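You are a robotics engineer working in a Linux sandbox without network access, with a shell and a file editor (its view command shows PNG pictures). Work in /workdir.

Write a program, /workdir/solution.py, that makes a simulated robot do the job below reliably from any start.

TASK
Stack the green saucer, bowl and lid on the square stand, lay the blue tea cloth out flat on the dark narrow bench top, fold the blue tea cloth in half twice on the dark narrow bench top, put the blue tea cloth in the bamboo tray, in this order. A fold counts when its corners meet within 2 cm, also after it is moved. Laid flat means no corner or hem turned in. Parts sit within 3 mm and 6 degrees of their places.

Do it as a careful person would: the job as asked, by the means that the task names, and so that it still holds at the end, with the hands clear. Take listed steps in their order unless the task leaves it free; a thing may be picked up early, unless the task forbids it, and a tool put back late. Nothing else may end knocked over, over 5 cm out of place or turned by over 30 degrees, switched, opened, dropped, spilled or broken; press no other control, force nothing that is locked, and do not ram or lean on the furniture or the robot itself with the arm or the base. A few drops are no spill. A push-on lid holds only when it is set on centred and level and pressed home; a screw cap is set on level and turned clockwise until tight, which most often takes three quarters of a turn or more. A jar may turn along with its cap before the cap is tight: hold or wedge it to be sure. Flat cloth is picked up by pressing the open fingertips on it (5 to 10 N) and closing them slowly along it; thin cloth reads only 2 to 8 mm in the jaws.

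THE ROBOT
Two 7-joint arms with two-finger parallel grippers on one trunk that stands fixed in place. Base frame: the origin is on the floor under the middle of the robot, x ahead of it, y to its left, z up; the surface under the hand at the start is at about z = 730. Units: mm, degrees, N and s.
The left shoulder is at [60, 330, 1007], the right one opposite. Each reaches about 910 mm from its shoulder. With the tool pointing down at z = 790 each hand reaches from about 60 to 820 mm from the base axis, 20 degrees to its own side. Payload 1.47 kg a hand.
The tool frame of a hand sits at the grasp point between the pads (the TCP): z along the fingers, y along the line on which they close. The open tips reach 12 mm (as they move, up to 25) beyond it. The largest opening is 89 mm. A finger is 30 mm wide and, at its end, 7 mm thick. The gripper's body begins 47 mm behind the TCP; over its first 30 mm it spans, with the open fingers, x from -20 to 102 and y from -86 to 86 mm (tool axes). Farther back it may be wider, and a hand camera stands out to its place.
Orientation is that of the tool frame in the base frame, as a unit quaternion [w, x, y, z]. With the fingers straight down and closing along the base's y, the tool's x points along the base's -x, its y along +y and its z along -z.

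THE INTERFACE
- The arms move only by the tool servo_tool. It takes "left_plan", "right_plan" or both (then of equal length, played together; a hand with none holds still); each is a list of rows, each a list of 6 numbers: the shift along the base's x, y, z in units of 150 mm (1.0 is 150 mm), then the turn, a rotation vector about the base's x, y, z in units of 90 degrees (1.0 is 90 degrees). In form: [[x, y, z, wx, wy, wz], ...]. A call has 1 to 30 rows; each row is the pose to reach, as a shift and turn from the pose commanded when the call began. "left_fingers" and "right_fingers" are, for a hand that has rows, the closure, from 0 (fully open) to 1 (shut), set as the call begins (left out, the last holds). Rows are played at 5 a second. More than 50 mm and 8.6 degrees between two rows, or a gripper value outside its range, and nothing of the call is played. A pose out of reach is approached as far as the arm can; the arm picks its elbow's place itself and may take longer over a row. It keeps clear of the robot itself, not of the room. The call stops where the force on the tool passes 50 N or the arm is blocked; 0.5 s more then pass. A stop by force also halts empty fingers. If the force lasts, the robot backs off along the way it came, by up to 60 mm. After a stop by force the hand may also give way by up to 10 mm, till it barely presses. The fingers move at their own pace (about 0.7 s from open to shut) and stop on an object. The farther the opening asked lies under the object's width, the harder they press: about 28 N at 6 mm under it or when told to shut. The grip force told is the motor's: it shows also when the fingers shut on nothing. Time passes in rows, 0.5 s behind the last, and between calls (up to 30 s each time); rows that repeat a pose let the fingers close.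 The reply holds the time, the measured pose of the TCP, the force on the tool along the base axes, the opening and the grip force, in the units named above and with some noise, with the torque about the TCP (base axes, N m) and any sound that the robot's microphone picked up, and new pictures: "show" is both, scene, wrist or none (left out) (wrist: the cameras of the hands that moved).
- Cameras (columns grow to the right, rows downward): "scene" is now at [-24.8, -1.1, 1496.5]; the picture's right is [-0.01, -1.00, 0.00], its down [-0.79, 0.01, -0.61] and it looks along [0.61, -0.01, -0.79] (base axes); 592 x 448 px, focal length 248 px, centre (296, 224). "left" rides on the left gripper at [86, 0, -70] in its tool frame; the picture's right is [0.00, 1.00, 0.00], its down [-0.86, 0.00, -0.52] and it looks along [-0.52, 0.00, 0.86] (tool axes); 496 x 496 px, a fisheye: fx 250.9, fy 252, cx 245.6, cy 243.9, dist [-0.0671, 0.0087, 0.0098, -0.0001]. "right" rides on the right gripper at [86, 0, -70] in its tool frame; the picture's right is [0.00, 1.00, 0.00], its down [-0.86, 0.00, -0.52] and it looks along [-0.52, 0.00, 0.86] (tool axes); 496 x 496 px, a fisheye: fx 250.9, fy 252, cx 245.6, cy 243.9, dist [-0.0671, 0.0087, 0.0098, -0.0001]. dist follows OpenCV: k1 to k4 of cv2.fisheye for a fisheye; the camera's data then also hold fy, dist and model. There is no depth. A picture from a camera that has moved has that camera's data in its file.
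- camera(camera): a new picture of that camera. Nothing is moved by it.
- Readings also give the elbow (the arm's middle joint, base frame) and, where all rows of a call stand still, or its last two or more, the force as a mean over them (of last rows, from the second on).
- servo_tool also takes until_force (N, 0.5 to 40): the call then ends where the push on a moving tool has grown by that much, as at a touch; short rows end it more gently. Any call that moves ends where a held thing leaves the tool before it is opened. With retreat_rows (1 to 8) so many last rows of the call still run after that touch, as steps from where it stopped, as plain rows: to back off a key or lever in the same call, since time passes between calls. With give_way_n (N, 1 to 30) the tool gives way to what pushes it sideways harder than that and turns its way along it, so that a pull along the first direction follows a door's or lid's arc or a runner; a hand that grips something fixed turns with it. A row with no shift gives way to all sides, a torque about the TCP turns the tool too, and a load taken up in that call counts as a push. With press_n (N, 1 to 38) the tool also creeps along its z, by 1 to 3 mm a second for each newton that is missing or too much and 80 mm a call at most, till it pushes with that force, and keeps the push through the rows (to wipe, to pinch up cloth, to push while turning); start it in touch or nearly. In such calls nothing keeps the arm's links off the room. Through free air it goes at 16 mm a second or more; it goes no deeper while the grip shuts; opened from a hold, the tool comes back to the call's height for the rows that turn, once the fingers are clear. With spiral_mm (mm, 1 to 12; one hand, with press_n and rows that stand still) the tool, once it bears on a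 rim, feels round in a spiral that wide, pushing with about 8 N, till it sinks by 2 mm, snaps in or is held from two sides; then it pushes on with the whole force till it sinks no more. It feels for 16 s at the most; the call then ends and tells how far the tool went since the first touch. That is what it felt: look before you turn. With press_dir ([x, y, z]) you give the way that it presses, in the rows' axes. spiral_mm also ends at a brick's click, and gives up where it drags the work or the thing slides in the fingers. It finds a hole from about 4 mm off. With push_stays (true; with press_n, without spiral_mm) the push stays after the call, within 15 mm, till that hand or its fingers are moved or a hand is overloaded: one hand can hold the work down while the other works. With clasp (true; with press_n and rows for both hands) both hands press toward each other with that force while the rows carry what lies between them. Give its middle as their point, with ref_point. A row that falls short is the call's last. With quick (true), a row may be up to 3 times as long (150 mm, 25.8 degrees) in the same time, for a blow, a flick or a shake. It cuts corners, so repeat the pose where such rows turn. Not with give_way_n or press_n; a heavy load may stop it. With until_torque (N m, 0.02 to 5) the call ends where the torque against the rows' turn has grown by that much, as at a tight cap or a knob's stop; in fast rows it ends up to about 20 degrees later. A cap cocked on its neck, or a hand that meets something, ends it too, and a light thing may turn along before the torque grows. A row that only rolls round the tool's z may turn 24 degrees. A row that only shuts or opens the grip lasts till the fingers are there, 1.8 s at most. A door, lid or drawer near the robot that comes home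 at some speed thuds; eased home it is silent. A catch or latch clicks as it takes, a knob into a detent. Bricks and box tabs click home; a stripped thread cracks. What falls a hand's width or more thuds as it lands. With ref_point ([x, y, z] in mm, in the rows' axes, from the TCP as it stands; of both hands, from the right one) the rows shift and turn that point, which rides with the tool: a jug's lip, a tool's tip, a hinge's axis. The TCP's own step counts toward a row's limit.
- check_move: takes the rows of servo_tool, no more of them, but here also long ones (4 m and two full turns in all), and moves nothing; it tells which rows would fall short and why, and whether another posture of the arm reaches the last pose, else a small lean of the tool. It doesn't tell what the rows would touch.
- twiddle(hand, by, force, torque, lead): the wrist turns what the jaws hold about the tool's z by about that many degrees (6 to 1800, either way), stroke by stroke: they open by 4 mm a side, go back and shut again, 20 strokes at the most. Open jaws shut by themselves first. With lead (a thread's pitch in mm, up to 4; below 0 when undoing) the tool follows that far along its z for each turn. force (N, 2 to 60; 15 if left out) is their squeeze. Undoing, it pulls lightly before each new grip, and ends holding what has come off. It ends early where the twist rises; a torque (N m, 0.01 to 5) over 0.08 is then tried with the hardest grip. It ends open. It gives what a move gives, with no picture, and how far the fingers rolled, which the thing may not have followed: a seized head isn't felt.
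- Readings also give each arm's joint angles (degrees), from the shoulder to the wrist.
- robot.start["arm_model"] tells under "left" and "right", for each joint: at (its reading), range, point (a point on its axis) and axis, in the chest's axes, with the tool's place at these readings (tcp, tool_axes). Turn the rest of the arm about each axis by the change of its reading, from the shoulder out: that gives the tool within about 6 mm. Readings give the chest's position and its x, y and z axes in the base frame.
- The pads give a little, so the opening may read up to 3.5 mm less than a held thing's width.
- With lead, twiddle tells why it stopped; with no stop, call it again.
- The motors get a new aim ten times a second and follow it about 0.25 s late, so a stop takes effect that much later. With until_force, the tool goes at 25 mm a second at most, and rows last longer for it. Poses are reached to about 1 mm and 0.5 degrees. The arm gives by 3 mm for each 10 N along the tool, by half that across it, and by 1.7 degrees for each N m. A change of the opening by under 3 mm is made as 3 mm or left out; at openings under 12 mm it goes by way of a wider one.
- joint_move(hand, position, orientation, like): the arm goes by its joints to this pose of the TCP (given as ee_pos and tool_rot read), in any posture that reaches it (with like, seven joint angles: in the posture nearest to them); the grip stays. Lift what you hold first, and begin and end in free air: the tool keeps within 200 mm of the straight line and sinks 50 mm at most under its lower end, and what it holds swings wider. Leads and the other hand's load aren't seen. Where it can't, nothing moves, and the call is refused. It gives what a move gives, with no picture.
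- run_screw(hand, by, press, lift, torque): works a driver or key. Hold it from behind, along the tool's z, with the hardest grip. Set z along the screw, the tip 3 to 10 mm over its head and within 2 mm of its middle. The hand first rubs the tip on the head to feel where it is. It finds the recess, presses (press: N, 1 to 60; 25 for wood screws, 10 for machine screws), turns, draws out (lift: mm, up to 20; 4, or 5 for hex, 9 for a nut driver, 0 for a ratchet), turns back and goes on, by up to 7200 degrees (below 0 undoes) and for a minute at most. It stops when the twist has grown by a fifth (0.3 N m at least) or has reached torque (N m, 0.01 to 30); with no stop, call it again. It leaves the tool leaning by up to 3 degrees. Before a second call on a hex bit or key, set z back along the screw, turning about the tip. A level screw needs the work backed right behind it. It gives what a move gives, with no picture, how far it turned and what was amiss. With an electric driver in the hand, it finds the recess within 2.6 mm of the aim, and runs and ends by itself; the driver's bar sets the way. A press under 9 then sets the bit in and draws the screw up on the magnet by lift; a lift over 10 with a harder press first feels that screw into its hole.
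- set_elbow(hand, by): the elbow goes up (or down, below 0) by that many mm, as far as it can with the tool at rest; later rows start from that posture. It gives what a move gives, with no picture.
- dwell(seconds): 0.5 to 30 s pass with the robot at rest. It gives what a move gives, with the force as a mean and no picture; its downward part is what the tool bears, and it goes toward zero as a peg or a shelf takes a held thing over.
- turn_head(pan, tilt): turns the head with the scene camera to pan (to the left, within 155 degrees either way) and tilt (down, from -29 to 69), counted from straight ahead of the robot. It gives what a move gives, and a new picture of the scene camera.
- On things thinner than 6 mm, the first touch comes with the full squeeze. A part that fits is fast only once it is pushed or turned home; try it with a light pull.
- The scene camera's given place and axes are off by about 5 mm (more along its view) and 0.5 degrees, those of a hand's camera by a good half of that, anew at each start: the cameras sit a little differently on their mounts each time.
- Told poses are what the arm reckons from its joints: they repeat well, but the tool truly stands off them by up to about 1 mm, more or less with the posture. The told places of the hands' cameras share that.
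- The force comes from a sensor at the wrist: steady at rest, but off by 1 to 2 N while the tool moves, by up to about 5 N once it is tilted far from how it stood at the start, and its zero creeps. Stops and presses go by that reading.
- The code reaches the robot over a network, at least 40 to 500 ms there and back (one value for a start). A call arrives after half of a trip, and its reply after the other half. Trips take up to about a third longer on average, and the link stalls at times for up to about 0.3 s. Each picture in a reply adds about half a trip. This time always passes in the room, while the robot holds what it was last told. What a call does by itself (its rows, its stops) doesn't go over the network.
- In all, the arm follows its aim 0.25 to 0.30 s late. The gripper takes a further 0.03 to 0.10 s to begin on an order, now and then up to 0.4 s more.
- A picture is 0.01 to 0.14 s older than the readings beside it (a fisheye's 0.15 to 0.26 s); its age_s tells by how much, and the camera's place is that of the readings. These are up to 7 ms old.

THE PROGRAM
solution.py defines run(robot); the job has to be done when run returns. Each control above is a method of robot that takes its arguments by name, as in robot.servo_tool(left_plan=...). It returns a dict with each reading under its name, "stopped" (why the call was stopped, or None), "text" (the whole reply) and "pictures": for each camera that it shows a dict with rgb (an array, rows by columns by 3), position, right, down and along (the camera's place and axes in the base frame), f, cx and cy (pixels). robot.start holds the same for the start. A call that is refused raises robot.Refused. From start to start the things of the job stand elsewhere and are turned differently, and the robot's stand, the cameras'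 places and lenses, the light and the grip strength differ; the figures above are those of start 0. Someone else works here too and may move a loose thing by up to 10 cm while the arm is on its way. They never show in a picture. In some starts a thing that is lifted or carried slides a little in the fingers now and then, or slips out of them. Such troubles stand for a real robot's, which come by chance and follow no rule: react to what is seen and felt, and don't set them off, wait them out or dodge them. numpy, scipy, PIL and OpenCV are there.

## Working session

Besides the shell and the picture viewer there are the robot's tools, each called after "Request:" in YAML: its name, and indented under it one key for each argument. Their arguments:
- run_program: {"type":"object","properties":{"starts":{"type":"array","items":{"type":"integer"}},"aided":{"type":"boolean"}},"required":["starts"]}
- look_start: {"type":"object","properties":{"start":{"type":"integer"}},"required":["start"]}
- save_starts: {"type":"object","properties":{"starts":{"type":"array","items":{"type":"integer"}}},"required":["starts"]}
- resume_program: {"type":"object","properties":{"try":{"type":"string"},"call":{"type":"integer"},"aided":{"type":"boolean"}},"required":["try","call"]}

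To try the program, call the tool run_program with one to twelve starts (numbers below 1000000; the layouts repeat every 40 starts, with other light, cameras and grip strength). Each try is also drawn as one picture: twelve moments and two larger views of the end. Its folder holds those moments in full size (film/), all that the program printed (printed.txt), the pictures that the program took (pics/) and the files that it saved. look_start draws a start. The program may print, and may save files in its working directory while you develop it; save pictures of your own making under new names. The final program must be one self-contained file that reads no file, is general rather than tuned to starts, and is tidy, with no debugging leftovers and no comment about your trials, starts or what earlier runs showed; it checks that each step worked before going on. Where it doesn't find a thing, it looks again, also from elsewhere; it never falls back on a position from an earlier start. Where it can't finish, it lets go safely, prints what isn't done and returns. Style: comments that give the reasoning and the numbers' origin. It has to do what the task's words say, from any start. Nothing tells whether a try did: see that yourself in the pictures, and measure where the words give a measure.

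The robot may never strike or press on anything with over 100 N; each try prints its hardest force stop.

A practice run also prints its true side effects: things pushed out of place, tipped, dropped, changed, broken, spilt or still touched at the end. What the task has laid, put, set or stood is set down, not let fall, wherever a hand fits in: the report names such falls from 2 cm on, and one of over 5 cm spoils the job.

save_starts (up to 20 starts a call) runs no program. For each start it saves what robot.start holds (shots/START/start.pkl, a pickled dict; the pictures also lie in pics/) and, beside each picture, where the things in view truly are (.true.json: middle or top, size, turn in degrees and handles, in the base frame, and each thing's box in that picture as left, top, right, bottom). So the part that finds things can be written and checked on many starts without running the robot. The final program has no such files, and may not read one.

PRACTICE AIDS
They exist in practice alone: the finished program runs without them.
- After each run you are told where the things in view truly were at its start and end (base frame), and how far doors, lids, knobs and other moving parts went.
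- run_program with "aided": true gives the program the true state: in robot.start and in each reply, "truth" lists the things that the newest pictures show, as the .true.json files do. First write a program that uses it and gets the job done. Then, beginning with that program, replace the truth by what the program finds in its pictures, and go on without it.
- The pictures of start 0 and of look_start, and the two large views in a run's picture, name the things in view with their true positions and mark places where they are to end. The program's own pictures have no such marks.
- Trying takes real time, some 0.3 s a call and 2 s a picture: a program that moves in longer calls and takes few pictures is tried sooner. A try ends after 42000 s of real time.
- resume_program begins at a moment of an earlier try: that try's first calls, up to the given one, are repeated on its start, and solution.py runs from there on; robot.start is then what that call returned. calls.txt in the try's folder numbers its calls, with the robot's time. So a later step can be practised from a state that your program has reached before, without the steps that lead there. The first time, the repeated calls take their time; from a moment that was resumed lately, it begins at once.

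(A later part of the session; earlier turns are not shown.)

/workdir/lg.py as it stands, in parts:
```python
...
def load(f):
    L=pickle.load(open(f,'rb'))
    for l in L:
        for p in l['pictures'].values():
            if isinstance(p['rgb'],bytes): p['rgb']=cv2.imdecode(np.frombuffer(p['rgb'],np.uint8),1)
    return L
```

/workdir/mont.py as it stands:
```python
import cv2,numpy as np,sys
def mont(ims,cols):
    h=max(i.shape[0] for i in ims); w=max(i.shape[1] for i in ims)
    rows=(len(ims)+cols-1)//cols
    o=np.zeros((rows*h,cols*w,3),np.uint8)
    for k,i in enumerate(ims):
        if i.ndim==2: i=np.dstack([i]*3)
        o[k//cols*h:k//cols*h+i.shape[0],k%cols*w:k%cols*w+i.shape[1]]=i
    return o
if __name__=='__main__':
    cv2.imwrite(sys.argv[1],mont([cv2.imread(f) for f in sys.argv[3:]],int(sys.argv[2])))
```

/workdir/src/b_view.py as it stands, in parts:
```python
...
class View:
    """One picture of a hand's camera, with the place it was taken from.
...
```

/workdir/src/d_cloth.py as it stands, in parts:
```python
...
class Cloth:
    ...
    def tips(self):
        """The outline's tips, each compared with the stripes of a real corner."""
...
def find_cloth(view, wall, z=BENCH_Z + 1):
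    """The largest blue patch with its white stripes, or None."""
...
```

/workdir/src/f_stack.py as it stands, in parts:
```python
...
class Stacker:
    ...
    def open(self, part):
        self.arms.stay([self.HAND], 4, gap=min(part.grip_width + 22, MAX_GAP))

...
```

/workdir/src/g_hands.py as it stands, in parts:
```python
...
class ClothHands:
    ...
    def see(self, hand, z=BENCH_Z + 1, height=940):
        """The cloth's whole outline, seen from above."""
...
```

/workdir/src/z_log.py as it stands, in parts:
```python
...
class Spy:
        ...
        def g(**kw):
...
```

```bash
cd /workdir; cut -c1-220 runs/082_start30/dev.txt | sed -n 4,120p; cat hv.py | head -40
```

```text
   down 0.7
   check [ 1.3 -0.1  9. ] 0.72
   stand err [-1.5  1.5] 0.56
   HAND bowl rel err along 1.6 across 0.8 z -0.9 tilt 1.1 0.64 slid [-2.8  1.7  1.1]
   down -0.9
   check [ 0.3 -0.6 14. ] 0.76
   HAND lid rel err along -0.1 across 0.4 z 0.8 tilt 2.0 0.60 slid [-0.   1.6 -2.2]
   down 1.3
   check [ 1.2 -0.4 54. ] 0.75
STACKED #71 edge 399 lane -109 248 stack 1.0/0 1.0/0 2.0/0
 #73 see     gap 40.3 88.8 | 684,54,1 655,166,1 728,217,1 751,-11,1 top53 op0.34 | d 113 243 w 170 148 dent 42.9
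  fetch [-166.  -37.] 0
 #81 see     gap 54.8 88.8 | 525,17,4 489,130,2 607,187,1 596,-43,1 top38 op0.34 | d 194 197 w 84 219 dent 41.9
pairs 2.63(0.8 0.8 236/270) 1.52(0.8 0.5 217/270) 1.44(0.5 0.8 162/185) 1.42(0.3 0.8 236/270) 1.25(0.8 0.3 144/195)
  pull [600. 166. 292.] [ 592.  -17. -301.] to 270
 #93 see     gap 0.0 0.0 | 527,10,3 486,127,2 609,201,1 616,-71,1 top40 op0.42 | d 210 170 w 108 282 dent 22.9
pairs 2.87(0.9 0.9 275/270) 1.68(0.5 0.9 269/270) 1.66(0.9 0.5 232/270) 1.58(0.5 0.9 188/199) 1.51(0.9 0.5 159/189)
   awkward 0
  take [572. 166. 295.   0.  -0.] [ 577.  -24. -285.    0.    0.]
 #100 pinched gap 2.1 6.7 | 531,7,1 483,123,2 599,196,1 590,-63,13 top38 op0.37 
 #102 taut    gap 2.1 2.3 | 606,-33,83 554,168,82 552,191,230 572,-74,275 top284 op0.11 
   x 3 lean 20
 #111 opened  gap 48.1 48.1 | 400,22,-77 405,169,-83 572,193,1 552,-70,25 top25 op0.59 
 #118 see     gap 48.1 48.1 | 436,2,1 424,173,1 693,192,1 677,-73,26 top26 op0.85 L 171 270 267 254 D 320 354 | d 283 270 w 221 267 dent 10.4
pairs 1.97(0.7 0.9 279/270) 1.96(0.9 0.5 275/270) 1.92(0.7 0.7 274/270) 1.35(0.5 0.7 220/226)
   awkward 0
  take [645. 174.  94.   0.   0.] [ 647.  -50. -282.    0.    0.]
 #124 pinched gap 2.1 2.7 | 451,4,1 446,178,1 683,192,1 666,-77,6 top21 op0.77 L 174 237 270 230 D 299 337 
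 #126 taut    gap 2.1 2.7 | 571,-34,61 556,182,70 558,194,229 571,-63,281 top287 op0.11 L 217 159 263 222 D 284 324 
   x 3 lean 20
 #135 opened  gap 48.3 47.7 | 421,-20,-92 409,182,-86 581,195,1 556,-71,1 top11 op0.62 L 202 193 267 172 D 284 305 
 #141 see     gap 48.3 47.7 | 421,-16,1 433,193,1 704,193,1 674,-73,1 top14 op0.89 L 209 271 268 259 D 352 359 | d 281 275 w 245 259 dent 9.2
pairs 2.39(0.8 0.7 267/270) 1.97(0.7 0.9 274/270) 1.96(0.9 0.5 276/270) 1.58(0.5 0.8 238/243)
   awkward 9
  take [678. -13. 150.   1.  -1.] [ 438.    9. -182.   16.   -0.]
 #147 pinched gap 2.1 2.1 | 424,-2,0 434,182,1 706,181,1 641,-61,2 top16 op0.79 L 184 272 251 225 D 336 319 
 #149 taut    gap 2.1 2.1 | 544,-65,201 557,-60,95 544,200,81 552,188,208 top283 op0.13 
   x 3 lean 20
 #158 opened  gap 48.3 48.3 | 553,-70,0 399,-67,-50 394,197,-68 602,179,10 top16 op0.67 L 162 265 223 254 D 318 325 
 #167 see     gap 48.1 48.3 | 677,-70,1 466,-75,1 452,196,1 723,181,10 top16 op0.88 L 211 271 272 255 D 348 363 | d 262 238 w 278 266 dent 16.8
 #180 see     gap 0.0 0.0 | 722,-70,1 505,-91,1 470,178,1 740,183,1 top16 op0.89 L 218 271 270 254 D 354 361 | d 257 243 w 280 272 dent 12.1
  fetch [-64.  14.] -6
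 #188 see     gap 54.8 0.0 | 648,-66,1 435,-70,1 423,204,1 694,187,6 top15 op0.88 L 213 274 272 257 D 351 365 | d 262 238 w 281 269 dent 14.0
 #200 see     gap 0.0 0.0 | 692,-66,1 476,-84,1 444,184,1 713,189,1 top16 op0.89 L 217 270 269 256 D 352 362 | d 258 245 w 277 273 dent 11.1
 #211 see     gap 0.0 0.0 | 728,-64,1 513,-93,1 466,173,1 735,193,1 top16 op0.89 L 217 270 270 257 D 353 362 | d 260 244 w 278 275 dent 10.8
  fetch [-65.  12.] -9
 #219 see     gap 55.2 0.0 | 646,-67,1 433,-69,1 423,204,1 694,186,5 top15 op0.89 L 213 273 272 258 D 351 365 | d 261 239 w 282 270 dent 14.2
pairs 2.59(0.8 0.9 278/270) 2.16(0.9 0.6 278/270) 1.53(0.6 0.4 246/252) 0.93(0.4 0.8 259/267)
   awkward 47
  fetch [-13.   3.] -87
 #227 see     gap 55.2 0.0 | 457,-65,1 399,42,0 545,242,1 701,24,1 top21 op0.72 | d 220 297 w 200 251 dent 17.5
pairs 2.08(0.8 0.9 272/270) 1.77(0.3 0.8 262/269) 1.37(0.9 0.2 234/239) 0.43(0.2 0.3 170/179)
   awkward 0
  take [525. 194. 320.   0.  -0.] [ 650.   40. -261.    0.    0.]
 #234 pinched gap 2.3 3.6 | 481,-66,1 393,67,-4 522,225,1 667,28,25 top30 op0.70 L 160 204 246 210 D 294 278 
 #236 taut    gap 2.3 3.6 | 559,-59,83 548,156,76 559,196,246 576,-61,268 top285 op0.13 L 215 175 258 186 D 303 291 
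   x 3 lean 20
 #245 opened  gap 48.1 48.3 | 405,-42,-81 402,161,-82 572,194,1 555,-64,25 top25 op0.62 L 203 192 260 185 D 301 292 
 #252 see     gap 47.7 48.1 | 437,-46,1 430,164,1 692,190,1 682,-66,27 top27 op0.87 L 210 263 258 247 D 347 342 | d 274 272 w 244 260 dent 6.6
pairs 2.40(0.8 0.7 264/270) 2.28(0.9 0.6 270/270) 1.88(0.6 0.8 238/270) 1.69(0.7 0.9 270/270)
   awkward 5
  take [692. -19. 161.   6.  -2.] [ 453.  -20. -178.   11.    0.]
 #258 pinched gap 0.0 2.1 | 438,-30,0 429,151,1 698,179,1 691,-67,19 top19 op0.81 L 181 270 247 256 D 334 341 
  !! the fingers are empty
 #272 see     gap 39.9 39.9 | 671,9,4 533,7,1 402,33,5 525,59,1 top40 op0.34 | d 234 259 w 135 132 dent 26.1
pairs 1.57(0.8 0.2 202/263) 1.45(0.8 0.5 142/160) 1.23(0.3 0.5 280/270) 1.20(0.3 0.8 138/161) 0.91(0.1 0.8 144/270)
  pull [683.  94. 223.] [ 549.   25. -194.] to 263
 #282 see     gap 0.0 0.0 | 612,-36,1 425,4,1 381,97,-60 479,56,1 top48 op0.36 | d 227 248 w 158 122 dent 33.1
pairs 1.83(0.4 0.8 290/270) 1.82(0.8 0.8 128/270) 1.66(0.8 0.4 229/245) 1.59(0.3 0.8 270/270) 1.44(0.8 0.4 290/270)
   awkward 2
  take [427.  80. 190.   6.   1.] [ 595.   -6. -257.   -1.    6.]
 #288 pinched gap 2.3 2.1 | 598,-34,1 431,4,1 350,71,37 482,58,1 top43 op0.32 
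 #290 taut    gap 2.3 2.1 | 487,-80,192 507,60,165 513,264,300 555,158,127 top307 op0.19 
   x 3 lean 20
 #299 opened  gap 48.7 48.7 | 549,-79,1 500,56,1 526,267,4 550,150,0 top37 op0.30 
 #305 see     gap 48.3 48.3 | 669,-79,1 617,56,1 619,248,1 666,151,1 top40 op0.31 | d 116 71 w 287 242 dent 20.8
  fetch [-135.  -20.] 0
 #313 see     gap 54.8 48.3 | 554,-98,1 489,34,1 547,255,2 540,132,1 top30 op0.33 | d 162 140 w 296 275 dent 42.5
pairs 1.82(0.6 0.5 242/259) 1.76(0.5 0.5 252/270) 1.31(0.7 0.6 158/190) 1.26(0.3 0.7 241/244) 1.24(0.5 0.7 169/270)
   awkward 0
  take [559. 140. 255.   0.  -0.] [ 533.  -39. -277.    0.    0.]
 #320 pinched gap 2.7 2.3 | 529,-98,1 497,35,1 549,246,1 540,134,0 top28 op0.26 
 #322 taut    gap 2.7 2.3 | 535,-85,215 549,75,181 556,237,189 573,149,164 top287 op0.15 
   x 3 lean 20
 #331 opened  gap 48.1 47.7 | 558,-81,1 500,58,1 549,256,12 478,171,1 top23 op0.32 
 #338 see     gap 47.7 47.7 | 683,-80,1 623,59,1 632,247,9 601,169,1 top28 op0.32 | d 85 98 w 262 323 dent 22.5
  fetch [-113.  -17.] 0
 #346 see     gap 54.8 47.7 | 583,-97,1 514,43,1 560,238,5 493,154,1 top21 op0.32 | d 91 92 w 254 330 dent 20.3
   stand err [-1.3  1.6] 0.59
   check [ 1.1 -0.5 54. ] 0.76
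 #354 END     gap 39.7 39.7 | 583,-97,1 514,43,1 560,238,5 493,154,1 top21 op0.32 stack 1.0/0 1.0/0 2.0/0 real 1897
# hv.py cols size run:call ... : raw close crops of cloth looks (call 0 = first look), true corners marked
import sys,pickle,cv2,numpy as np,glob
from mont import mont
exec(''.join(open(f).read() for f in sorted(glob.glob('src/[a-d]_*.py'))))
cols,size=map(int,sys.argv[1:3]); ims=[]
for a in sys.argv[3:]:
    r,s,*ns=a.split(':'); L=[l for l in __import__('lg').load('runs/%s_start%s/log.pkl'%(r,s)) if 'see' in l]
    for l in ([L[int(n)] for n in ns] if ns else L):
        v=View(next(iter(l['pictures'].values()))); v.place=v.place+l['offset']
        t=l['truth'].get('blue tea cloth'); cl=find_cloth(v,l['truth']['dark narrow bench top']['top'][0]+222 if 'dark narrow bench top' in l['truth'] else v.place[0]+250)
        c=cl.middle; half=170; g=at_height(grid(c,half,2*half/size),731)[::-1,::-1]
        im=np.stack([v.sample(v.rgb[...,k],g) for k in(2,1,0)],-1).clip(0,255).astype(np.uint8).copy()
        px=lambda p:tuple(int(x) for x in ((c[1]+half-p[1])*size/2/half,(c[0]+half-p[0])*size/2/half))
        if t:
            for i,p in enumerate(np.array(t['own_corners'],float)):
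                q=v.place+(p-v.place)*(731-v.place[2])/(p[2]-v.place[2]); cv2.circle(im,px(q),3,(0,0,255),-1); cv2.putText(im,'%d'%i+('^%d'%(p[2]-730) if p[2]>738 else ''),px(q),0,.4,(0,255,255),1)
        for tip in cl.tips(): cv2.circle(im,px(tip.place),int(3+8*tip.likeness),(0,255,0) if tip.likeness>.6 else (255,255,0),1)
        cv2.putText(im,'%s:%s #%d'%(r,s,l['n']),(3,13),0,.45,(255,255,255),1); ims.append(cv2.resize(im,(size,size)))
cv2.imwrite('v/a.png',mont(ims,cols))
```

```bash
cd /workdir; python3 hv.py 4 380 082:30:2:3:4:5:6:7:8:9:10:11:12:13
```

```text
(no output)
```

View /workdir/v/a.png

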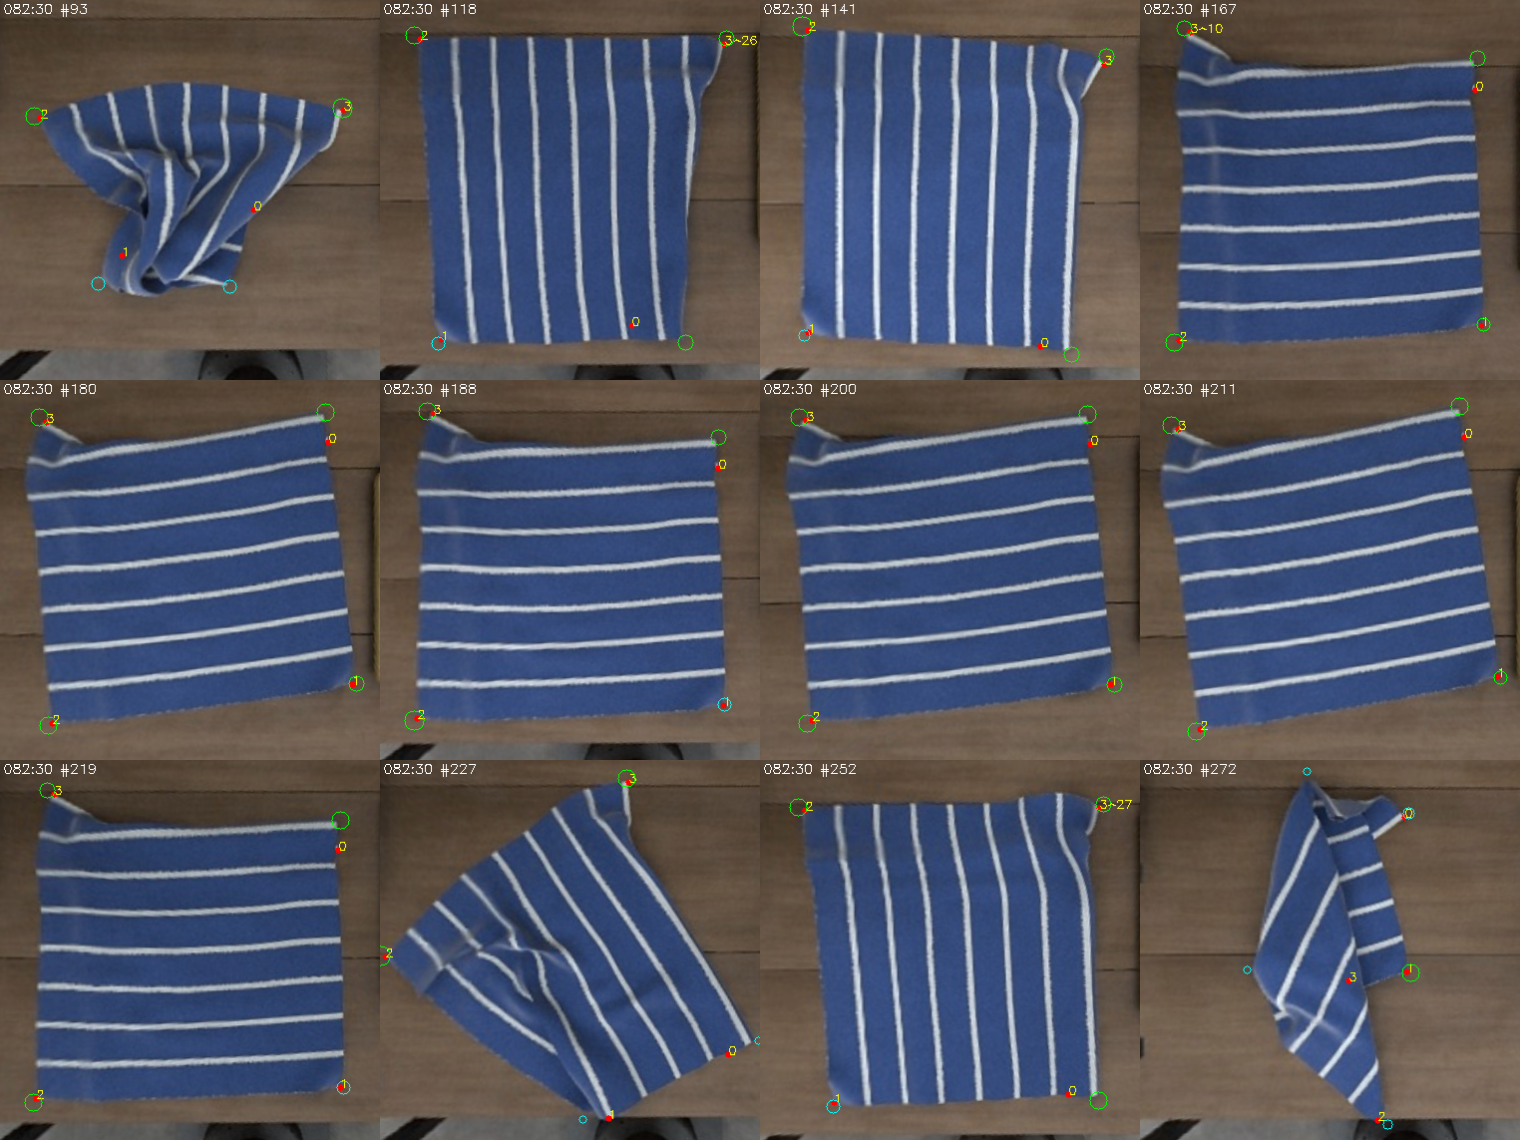

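```bash
cd /workdir; cat src/c_find.py src/f_stack.py; cat mk.sh dev/full.py dev/t1.py
```

```text
# ---------------------------------------------------------------- finding the rigid things

class Part(NamedTuple):
    """A round part. Heights count from its foot."""
    name: str
    rings: tuple        # (radius, height) of the circles that show from above, the widest first
    height: float
    red: tuple          # range of its glaze's ln(R/G); the bench has about +0.2
    grip_height: float  # of the TCP: the pads on the rim or the knob, the fingertips off the seat
    grip_width: float
    seat: float         # of its foot above the bench, once it is stacked
    lip: float          # seen aslant in the fingers, its thick lip makes it look this much too far away

    @property
    def radius(self):
        return self.rings[0][0]

    @property
    def outline(self):
        return joined(*(circle(*ring) for ring in self.rings))


PARTS = (Part("green saucer", ((40.2, 18.5), (34.3, 18.5), (18.2, 10)), 19, (-0.7, -0.33), 23.5, 80, 9, 0.9),
         Part("bowl", ((36.2, 47), (27.3, 39.5)), 47, (-0.32, -0.08), 40, 72, 14, 1.8),
         Part("lid", ((30.2, 2), (9, 24.5)), 26, (-0.55, -0.2), 42, 18, 54, 0.4))
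STAND_WIDTH, STAND_HEIGHT, RECESS_RADIUS = 120.0, 14.0, 24.0
TRAY_WIDTH, TRAY_INSIDE, TRAY_HEIGHT = 190.0, 180.0, 18.0


class Square(NamedTuple):
    """Where the stand or the tray is: the middle of its foot, and its yaw."""
    place: np.ndarray
    yaw: float


def stand_outline(yaw):
    return joined(square(STAND_WIDTH, yaw, STAND_HEIGHT), circle(RECESS_RADIUS, STAND_HEIGHT))


def tray_outline(yaw):
    """Both edges of the rim: either one alone would be mistaken for the other."""
    return joined(square(TRAY_WIDTH, yaw, TRAY_HEIGHT), square(TRAY_INSIDE, yaw, TRAY_HEIGHT))


def find_wall(view):
    """The x at which the bench's brown ends at the grey wall, or None."""
    xs = np.arange(50.0, 1200.0)
    points = np.stack(np.meshgrid(xs, view.place[1] + np.arange(-80, 81, 4), [BENCH_Z], indexing="ij"), -1)
    brown = np.cumsum((view.sample(view.warm, points) > 0.15).mean(axis=(1, 2)))
    ends = np.arange(int(BENCH_DEPTH), len(xs) - 30)
    before = (brown[ends] - brown[ends - int(BENCH_DEPTH)]) / BENCH_DEPTH
    behind = (brown[ends + 30] - brown[ends]) / 30
    best = np.argmax(before - behind)
    return xs[ends[best]] if before[best] - behind[best] > 0.45 else None


def find_edge(view, near):
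    """The x of the bench's front edge, seen from above the bench wherever nothing lies across it; else `near`."""
    xs = near + np.arange(-25, 25, 0.5)
    points = at_height(np.stack(np.meshgrid(xs, view.place[1] + np.arange(-150, 151, 3), indexing="ij"), -1), BENCH_Z)
    warm = view.sample(view.warm, points)
    bare = view.sees(points).all(0) & (warm[-16:].min(0) > 0.15) & (np.abs(warm[:16]).max(0) < 0.15)
    if bare.sum() < 10:
        return near
    profile = warm[:, bare].mean(1)
    return xs[np.argmax(profile > (profile[:16].mean() + profile[-16:].mean()) / 2)]


def bench_points(view, wall, z, step):
    """A grid at height z under the camera, and which of its points are over the bench and in view."""
    points = at_height(grid((wall - BENCH_DEPTH / 2, view.place[1]), 320, step), z)
    return points, view.sees(points) & (np.abs(points[..., 0] - wall + BENCH_DEPTH / 2) < BENCH_DEPTH / 2)


def blobs(mask, points, least, most):
    """The points of each patch whose area lies in this range."""
    cell = (points[1, 0, 0] - points[0, 0, 0]) ** 2
    labels, count = ndimage.label(ndimage.binary_fill_holes(ndimage.binary_opening(mask)))
    areas = np.bincount(labels.ravel()) * cell
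    return [points[labels == i] for i in range(1, count + 1) if least < areas[i] < most]


def fit_square(view, outline_at, near, yaws, within):
    """The best Square near a place, of these yaws and then refined, and its support."""
    places = at_height(grid(near, within, 1.5).reshape(-1, 2), BENCH_Z)
    supports = np.array([view.support(outline_at(yaw), places) for yaw in yaws])
    yaw, place = (values[i] for values, i in zip((yaws, places), np.unravel_index(supports.argmax(), supports.shape)))
    change, support = climb(lambda c: view.support(outline_at(yaw + c[2]), place + [c[0], c[1], 0]), [1.0, 1.0, 1.0])
    return Square(place + [change[0], change[1], 0], yaw + change[2]), support


def find_stand(view, wall):
    """The stand's wood is much like the bench's, so it is found by its recess and then by its sides."""
    points, free = bench_points(view, wall, BENCH_Z, 2.0)
    free &= view.sample(view.warm, points + [0, 0, STAND_HEIGHT]) > 0.3
    rings = np.zeros(free.shape)
    rings[free] = view.support(tuple(part[::2] for part in circle(RECESS_RADIUS, STAND_HEIGHT)), points[free])
    peaks = np.flatnonzero((rings == ndimage.maximum_filter(rings, 15)) & (rings > 0.12))
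    fits = [fit_square(view, stand_outline, points.reshape(-1, 3)[i], np.arange(0, 90, 2.0), 1.5)
            for i in peaks[np.argsort(-rings.flat[peaks])[:4]]]
    return best_of(fits, 0.3)


def find_tray(view, wall):
    """The tray is a square patch of wood that is much brighter and yellower than the bench."""
    points, free = bench_points(view, wall, BENCH_Z + TRAY_HEIGHT, 2.0)
    yellow = view.sample(view.yellow, points)
    fits = []
    for patch in blobs(free & (yellow > np.percentile(yellow[free], 30) + 0.4), points, 12000, 45000):
        centre, _, yaw = cv2.minAreaRect(patch[:, :2].astype(np.float32))
        fits.append(fit_square(view, tray_outline, centre, yaw + np.arange(-2, 2.1), 6))
    return best_of(fits, 0.45)


def shows_tray(view, tray):
    """Whether a picture from within the tray has its far and left rims to within 10 mm of their places."""
    inner, outer = (square(TRAY_WIDTH + margin, tray.yaw, TRAY_HEIGHT)[0] for margin in (-20, 20))
    contrast = np.subtract(*(view.sample(view.yellow, points + tray.place) for points in (inner, outer)))
    return all(np.percentile(contrast[side], 25) > 0.2 for side in (outer[:, :2] > TRAY_WIDTH / 2).T)


def glazed(view, part, place):
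    """Whether the part's green is seen at this place."""
    inside = place + np.vstack([circle(share * part.radius, part.rings[0][1])[0] for share in (0.5, 0.7)])
    return view.sees(inside).all() and part.red[0] < np.median(view.sample(view.red, inside)) < part.red[1]


def find_part(view, wall, part, stand):
    """Where a part's foot is, or None: on the bench, or else on the stand, where it may sit askew."""
    points, free = bench_points(view, wall, BENCH_Z + part.rings[0][1], 2.0)
    green = free & (view.sample(view.red, points) < -0.02) & (view.sample(view.blue, points) < 0.02)
    area = np.pi * part.radius ** 2
    fits = [view.fit(part.outline, np.append(patch.mean(0)[:2], BENCH_Z), 16)
            for patch in blobs(green, points, 0.35 * area, 1.7 * area)]
    # A part's own outline has a support of 0.63 or more, and that of another part seldom over 0.55.
    found = best_of([fit for fit in fits if glazed(view, part, fit[0]) and norm(fit[0] - stand) > 70], 0.55)
    if found is None:
        starts = (view.fit(part.outline, stand + [0, 0, z], 60)[0] for z in (part.seat, STAND_HEIGHT))
        fits = [view.fit_tilted(part.outline, start)[::2] for start in starts]
        found = best_of([fit for fit in fits if glazed(view, part, fit[0]) and fit[0][2] > BENCH_Z + 3], 0.55)
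    return found


def best_of(fits, least):
    found, support = max(fits, key=lambda fit: fit[1], default=(None, 0))
    return found if support > least else None


# ---------------------------------------------------------------- stacking

class Stacker:
    """Stacks the parts with the left hand, on whose side they stand."""

    HAND = "left"
    CENTRED = 2.4       # of the 3 mm allowed; the rest is left for the measurement's error
    LEVEL = 4.0         # of the 6 degrees allowed
    PAST = 68.0         # with the TCP so far past the stand's middle, the camera sees it beside the held part

    def __init__(self, bench):
        self.bench = bench
        self.arms = bench.arms
        self.stacked = []
        self.in_hand = None     # the held part's foot in the tool frame
        self.grip = None        # the pose at which it was gripped

    def holds(self, part):
        return abs(self.arms.gap(self.HAND) - part.grip_width) < 4.5

    @staticmethod
    def gripping(part, place, yaw, lean):
        """The pose at which the hand holds a part whose foot is at `place`."""
        p = pose(place, place[2] + part.grip_height, yaw, lean)
        p[:3] += TIP * axes_of(p)[:, 2]
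        return p

    def carrying(self, foot, yaw):
        """The pose that brings the held part's foot to this place. Only want of reach tilts it."""
        turn = yaw - self.grip[3]
        lean = self.grip[4:] @ [unit(turn), unit(turn + 90)]
        p = within_reach(self.HAND, pose(foot, foot[2], yaw, lean))
        p[:3] += foot - (tcp_of(p) + axes_of(p) @ self.in_hand)
        return p

    def pick_up(self, part):
        """Grip the part where it is seen from just above. Returns whether it is held."""
        bench, arms, hand = self.bench, self.arms, self.HAND
        place, opening = bench.parts[part], min(part.grip_width + 22, MAX_GAP)
        # The part stays level only if the hand keeps its lean, so lean enough for both ends of the way.
        lean = max((lean_to_reach(hand, p[:2], 790) for p in (place, bench.stand.place)), key=norm)
        # A lean about the line of the jaws keeps them at one height.
        liked = bearing(lean) + 15 if norm(lean) > 2 else 90
        yaw = bench.best_yaw(hand, lambda yaw: [self.gripping(part, place, yaw, lean)], liked, gap=opening, ignore=part)
        bench.travel(hand, raised(self.gripping(part, place, yaw, lean), 75), gap=opening)
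        view = bench.picture(hand)
        seen, support = view.fit(part.outline, place, 12)
        if support < 0.6:
            seen, _, support = view.fit_tilted(part.outline, place)
        dev_pick(part, seen, support)  # DEV
        if support < 0.5:
            return False
        bench.parts[part] = seen
        self.grip = self.gripping(part, seen, yaw, lean)
        self.in_hand = (seen - tcp_of(self.grip)) @ axes_of(self.grip)
        arms.go(hand, raised(self.grip, 38))
        if not arms.go(hand, self.grip, step=10, until_force=8):
            # It may have been moved while the hand came down.
            now, _, support = bench.picture(hand).fit_tilted(part.outline, seen)
            if support > 0.4 and norm((now - seen)[:2]) < 8:
                # 6 mm under its width is the full grip; shut further, empty fingers would grow down into the bench.
                arms.stay([hand], 4, gap=max(part.grip_width - 9, 12))
                if self.holds(part):
                    return True
        self.let_go(part)
        return False

    def open(self, part):
        self.arms.stay([self.HAND], 4, gap=min(part.grip_width + 22, MAX_GAP))

    def let_go(self, part):
        self.open(part)
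        self.arms.go(self.HAND, within_reach(self.HAND, raised(self.arms.at[self.HAND], 60)))

    def clearance(self, part, start, end):
        """The lowest height of the held part's foot that clears all that stands along a way."""
        way = np.linspace(start[:2], end[:2], 30)
        things = [(self.bench.stand.place, STAND_WIDTH / np.sqrt(2), STAND_HEIGHT)] + [
            (place, other.radius, other.height) for other, place in self.bench.parts.items() if other is not part]
        return 12 + max([BENCH_Z] + [place[2] + height for place, radius, height in things
                                     if norm(way - place[:2]).min() < radius + part.radius + 30])

    def carry(self, part, xy, liked):
        """Bring the held part over a place, as low as each leg of the way allows: if it slips, it falls little."""
        bench, hand = self.bench, self.HAND
        start = self.arms.at[hand][:2]
        z = self.clearance(part, xy, xy)
        yaw = bench.best_yaw(hand, lambda yaw: [self.carrying(np.append(xy, z), yaw)], liked,
                             gap=part.grip_width, ignore=part)
        way = np.linspace(start, xy, 20)
        last_low = [p for p in way[1:] if self.clearance(part, start, p) < z - 20][-1:]
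        for p in last_low:
            target = self.carrying(np.append(p, self.clearance(part, start, p)), self.arms.at[hand][3])
            if bench.room(hand, target, part.grip_width, part) > 10:
                bench.travel(hand, target, z=target[2], step=25)
        if self.holds(part):
            z = self.clearance(part, self.arms.at[hand], xy)
            target = self.carrying(np.append(xy, z), yaw)
            bench.travel(hand, target, z=target[2], step=25)
        return z, yaw

    def lower(self, part, foot, yaw):
        """Lower the held part until it touches. Returns how far above `foot` that was."""
        self.arms.go(self.HAND, self.carrying(foot + [0, 0, 11], yaw), step=20, hold=1)
        self.arms.go(self.HAND, self.carrying(foot - [0, 0, 8], yaw), step=1.2, until_force=3)
        self.bench.parts[part] = foot
        return self.arms.at[self.HAND][2] - self.carrying(foot, yaw)[2]

    def put_aside(self, part, place):
        if self.holds(part):
            self.lower(part, place, self.carry(part, place[:2], self.arms.at[self.HAND][3])[1])

    def sees_stand(self, view):
        """Whether the stand is about where it was; notes its exact place."""
        stand = self.bench.stand
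        place, support = view.fit(square(STAND_WIDTH, stand.yaw, STAND_HEIGHT), stand.place, 9)
        if support > 0.25 and not self.stacked:
            # The bare recess is a sharper mark than the sides.
            place = max((place, support), view.fit(stand_outline(stand.yaw), place, 2), key=lambda fit: fit[1])[0]
        dev_stand(place, support)  # DEV
        if support > 0.25:
            self.follow_stand(Square(place, stand.yaw))
        return support > 0.25

    def follow_stand(self, stand):
        for part in self.stacked:
            self.bench.parts[part] = self.bench.parts[part] + stand.place - self.bench.stand.place
        self.bench.stand = stand

    def locate_stand(self):
        """Find the stand anew. Once its recess is covered, the topmost part leads to it."""
        bench = self.bench

        def find(view):
            if not self.stacked:
                return find_stand(view, bench.wall)
            top = self.stacked[-1]
            place, support = view.fit(top.outline, bench.stand.place + [0, 0, top.seat], 115)
            sides = fit_square(view, lambda yaw: square(STAND_WIDTH, yaw, STAND_HEIGHT), place, np.arange(0, 90, 2.0), 3)
            return best_of([sides], 0.25) if support > 0.5 else None

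        self.follow_stand(bench.search(self.HAND, "stand", find, bench.stand.place))

    def under(self):
        """The places on which the next part has to be centred: the stand and the part below."""
        return [self.bench.stand.place] + [self.bench.parts[part] for part in self.stacked[-1:]]

    def set_down(self, part, spare_place):
        """Put the held part on its seat. Returns whether it sank into it."""
        bench, arms, hand = self.bench, self.arms, self.HAND
        for _ in range(3):
            z, yaw = self.carry(part, bench.stand.place[:2] + self.PAST * unit(90), 90)
            if not self.holds(part):
                return False
            view = bench.picture(hand)
            if self.sees_stand(view):
                break
            self.locate_stand()
        else:
            raise Failed("the stand could not be made out from close by")

        # The part may have slid in the fingers. Measured in one picture with its seat, the camera's errors cancel.
        now = arms.measured(hand)
        foot, tilt, support = view.fit_tilted(part.outline, tcp_of(now) + axes_of(now) @ self.in_hand)
        dev_hand(part, foot, tilt, support, yaw, (foot - tcp_of(now)) @ axes_of(now) - self.in_hand)  # DEV
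        if support > 0.45:
            self.in_hand = (foot - tcp_of(now)) @ axes_of(now) + [part.lip, 0, 0]
            if tilt > self.LEVEL + 1:
                # The grip keeps a tilt; on the bare bench the part rights itself.
                self.put_aside(part, spare_place)
                return False

        seat = np.append(np.mean(self.under(), axis=0)[:2], BENCH_Z + part.seat)
        arms.go(hand, self.carrying(np.append(seat[:2], z), yaw), step=20)
        if not self.holds(part):
            return False
        high = self.lower(part, seat, yaw)
        dprint('   down %.1f' % high)  # DEV
        if high < 3:
            return True
        # It bears on the rim of its 5 mm deep recess, which has 1.5 mm of play: circle lightly till it drops in.
        radii = np.concatenate([np.linspace(1, 3, 12), np.linspace(3, 0, 6)])
        arms.go(hand, *[arms.at[hand] + [*(r * unit(60 * i)), 0, 0, 0, 0] for i, r in enumerate(radii)], press_n=2.5)
        self.open(part)
        bench.parts[part], tilt, support = bench.picture(hand).fit_tilted(part.outline, seat)
        dprint('   tilt %.1f %.2f' % (tilt, support))  # DEV
        return support > 0.4 and tilt < self.LEVEL

    def centred(self, part, within=CENTRED):
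        """Whether the part sits in the middle, seen from straight above where heights don't distort."""
        bench = self.bench
        view = bench.look(self.HAND, bench.stand.place, 850, 90, ahead=0)
        if not self.sees_stand(view):
            return False
        place, support = view.fit(part.outline, bench.stand.place + [0, 0, part.seat], 8)
        dprint('   check', np.round(place - bench.stand.place, 1), round(support, 2))  # DEV
        bench.parts[part] = place
        return support > 0.5 and all(norm((place - other)[:2]) < within for other in self.under())

    def stack(self, part):
        bench, spare_place = self.bench, None
        for _ in range(8):
            if self.pick_up(part):
                if spare_place is None:
                    spare_place = np.append(bench.parts[part][:2], BENCH_Z)
                try:
                    seated = self.set_down(part, spare_place)
                except Failed:
                    self.put_aside(part, spare_place)
                    raise
                finally:
                    self.let_go(part)
                if seated and self.centred(part):
                    self.stacked.append(part)
                    return
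            bench.parts[part] = bench.search_part(part)
        raise Failed(f"the {part.name} could not be centred on the stand")

    def push_heading(self, wanted):
        """The way square to the stand's side that is best to push on, and the nearest way to `wanted` that it can go.

        It doesn't turn as long as the push through its middle passes between the two fingertips.
        """
        square_on = wanted + wrap(self.bench.stand.yaw - wanted, 90)
        return square_on, square_on + np.clip(wanted - square_on, -25, 25)

    def push_stand(self, goal):
        """Slide the stand with its stack to a place. Returns whether it got there."""
        bench, arms, hand, gap = self.bench, self.arms, self.HAND, 85
        for _ in range(3):
            way = goal - bench.stand.place[:2]
            if norm(way) < 15:
                break
            yaw, heading = self.push_heading(bearing(way) % 360)
            touching = bench.stand.place[:2] - (STAND_WIDTH / 2 + 15) * unit(yaw)     # 15: half a finger's width
            ends = touching - 8 * unit(yaw), touching, touching + (way @ unit(heading)) * unit(heading)
            lean = max((lean_to_reach(hand, xy) for xy in ends), key=norm)
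            start, *stops = (pose(xy, BENCH_Z + 5 - short_by(gap), yaw, lean) for xy in ends)
            if not (bench.travel(hand, raised(start, 30), gap=gap) or arms.go(hand, start, step=5, until_force=5)):
                arms.go(hand, *stops, step=5, until_force=15)
            self.follow_stand(Square(bench.stand.place + [*(arms.at[hand][:2] - touching), 0], yaw))
            back = arms.at[hand] - [*(10 * unit(yaw)), 0, 0, 0, 0]
            arms.go(hand, back, within_reach(hand, raised(back, 130)), step=20)
            self.locate_stand()
            dprint('   pushed', (bench.stand.place[:2] - goal).round(), round(bench.stand.yaw % 90))  # DEV
        return norm(goal - bench.stand.place[:2]) < 25

    def make_room(self, by):
        """Move the stand away from the tray; if it can't go straight, rather toward the bench's middle."""
        place = self.bench.stand.place[:2]
        heading = self.push_heading(90 + 10 * np.sign(place[0] - self.bench.edge - BENCH_DEPTH / 2))[1]
        self.push_stand(place + by * unit(heading) / unit(heading)[1])
#!/bin/bash
# mk.sh NAME [run_dir call]
cat src/[a-y]_*.py src/z_log.py dev/$1.py > solution.py
if [ -n "$2" ]; then python3 - >> solution.py <<P
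import pickle,json
s=pickle.load(open('runs/$2/states.pkl','rb'))[$3]; s['n']=$3
print('STATE='+json.dumps(s,default=float))
P
else echo "STATE=None" >> solution.py; fi
python3 -m py_compile solution.py
_run=run
def run(robot):
    t0=_time.time()
    robot=Spy(robot); SPY[0]=robot
    J0=Job.stack
    def stack(self):
        B=BEN[0]=self.bench
        if STATE:
            robot.n=STATE['n']; B.wall=STATE['wall']; B.offset={h:np.array(v) for h,v in STATE['offset'].items()}
            B.stand,B.tray=(Square(np.array(STATE[k][0]),STATE[k][1]) for k in('stand','tray')); B.arms.at={h:np.array(v) for h,v in STATE['at'].items()}
            B.parts={p:B.stand.place+[0,0,p.seat] for p in PARTS}; self.stacker.stacked=list(PARTS)
        else: J0(self)
        dprint('STACKED #%d edge %.0f lane %.0f %.0f'%(robot.n,B.edge,*self.hands.lane()), dev_stack())
    Job.stack=stack
    try: _run(robot)
    finally:
        dev_state('END',dev_stack()+' real %.0f'%(_time.time()-t0)); save_log()
_ti=Folder.trail_in
def _rep(self):
    for k in range(3):
        last=_ti(self)
        self.hands.move({self.HAND: [self.trailing(last + [0, 30], 70), self.trailing(last + [0, 90], 170, lean=10)]}, step=15)
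    return _ti(self)
Folder.trail_in=_rep
_run=run
def run(robot):
    t0=_time.time()
    robot=Spy(robot); SPY[0]=robot
    J0=Job.stack
    def stack(self):
        B=BEN[0]=self.bench
        if STATE:
            robot.n=STATE['n']; B.wall=STATE['wall']; B.offset={h:np.array(v) for h,v in STATE['offset'].items()}
            B.stand,B.tray=(Square(np.array(STATE[k][0]),STATE[k][1]) for k in('stand','tray')); B.arms.at={h:np.array(v) for h,v in STATE['at'].items()}
            B.parts={p:B.stand.place+[0,0,p.seat] for p in PARTS}; self.stacker.stacked=list(PARTS)
        else: J0(self)
        dprint('STACKED #%d edge %.0f lane %.0f %.0f'%(robot.n,B.edge,*self.hands.lane()), dev_stack())
    Job.stack=stack
    try: _run(robot)
    finally:
        dev_state('END',dev_stack()+' real %.0f'%(_time.time()-t0)); save_log()
```

```bash
cd /workdir; cp -r src src_old8; cat > pe.py <<'E'
# pe.py: re-lays of nearly open cloths: features of the pair taken, and the outcome
import sys,pickle,cv2,numpy as np,glob,re,os,lg
exec(''.join(open(f).read() for f in sorted(glob.glob('src/[a-h]_*.py'))))
from multiprocessing import Pool
def work(d):
    out=[]
    try: T=open(d+'/dev.txt').read().split('\n'); S=pickle.load(open(d+'/states.pkl','rb')); wall=S[max(S)]['wall']
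    except Exception: return out
    cases=[]; last=None; take=None
    for l in T:
        m=re.match(r' #(\d+) see.* op([\d.]+)',l)
        if m:
            if take is not None and last[1]>=.6: cases.append((last,take,float(m[2])))
            last=(int(m[1]),float(m[2])); take=None
        elif l.startswith('  take'):
            take=[np.array([float(x) for x in g.split()]) for g in re.findall(r'\[([^\]]*)\]',l)]
        elif '!!' in l: take=None
    if not cases: return out
    L={l['n']:l for l in lg.load(d+'/log.pkl') if 'see' in l}
    for (n,op),take,after in cases:
        if n not in L: continue
        l=L[n]; v=View(next(iter(l['pictures'].values()))); v.place=v.place+l['offset']
        cl=find_cloth(v,wall); tips=cl.tips(); cl.view=None
        out.append(dict(run=d[5:],n=n,op=op,after=after,take=take,outline=cl.outline,dent=cl.dent,tips=[tuple(t) for t in tips],true=np.array(l['truth']['blue tea cloth']['own_corners'],float)))
    return out
if __name__=='__main__':
    ds=[d for d in sorted(glob.glob('runs/0[5-9]*_start*')) if int(d[5:8])>=58]
    with Pool(6) as p: R=sum(p.map(work,ds),[])
    pickle.dump(R,open('pe.pkl','wb')); print(len(R))
E
nproc; time python3 pe.py
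```

```text
2multiprocessing.pool.RemoteTraceback: 
"""
Traceback (most recent call last):
  File "/workdir/pe.py", line 19, in work
    L={l['n']:l for l in lg.load(d+'/log.pkl') if 'see' in l}
                         ~~~~~~~^^^^^^^^^^^^^^
  File "/workdir/lg.py", line 3, in load
    L=pickle.load(open(f,'rb'))
                  ~~~~^^^^^^^^
FileNotFoundError: [Errno 2] No such file or directory: 'runs/067_start7/log.pkl'
"""

The above exception was the direct cause of the following exception:

Traceback (most recent call last):
  File "/workdir/pe.py", line 28, in <module>
    with Pool(6) as p: R=sum(p.map(work,ds),[])
                             ~~~~~^^^^^^^^^
FileNotFoundError: [Errno 2] No such file or directory: 'runs/067_start7/log.pkl'

real	0m22.984s
user	0m38.160s
sys	0m5.298s
```

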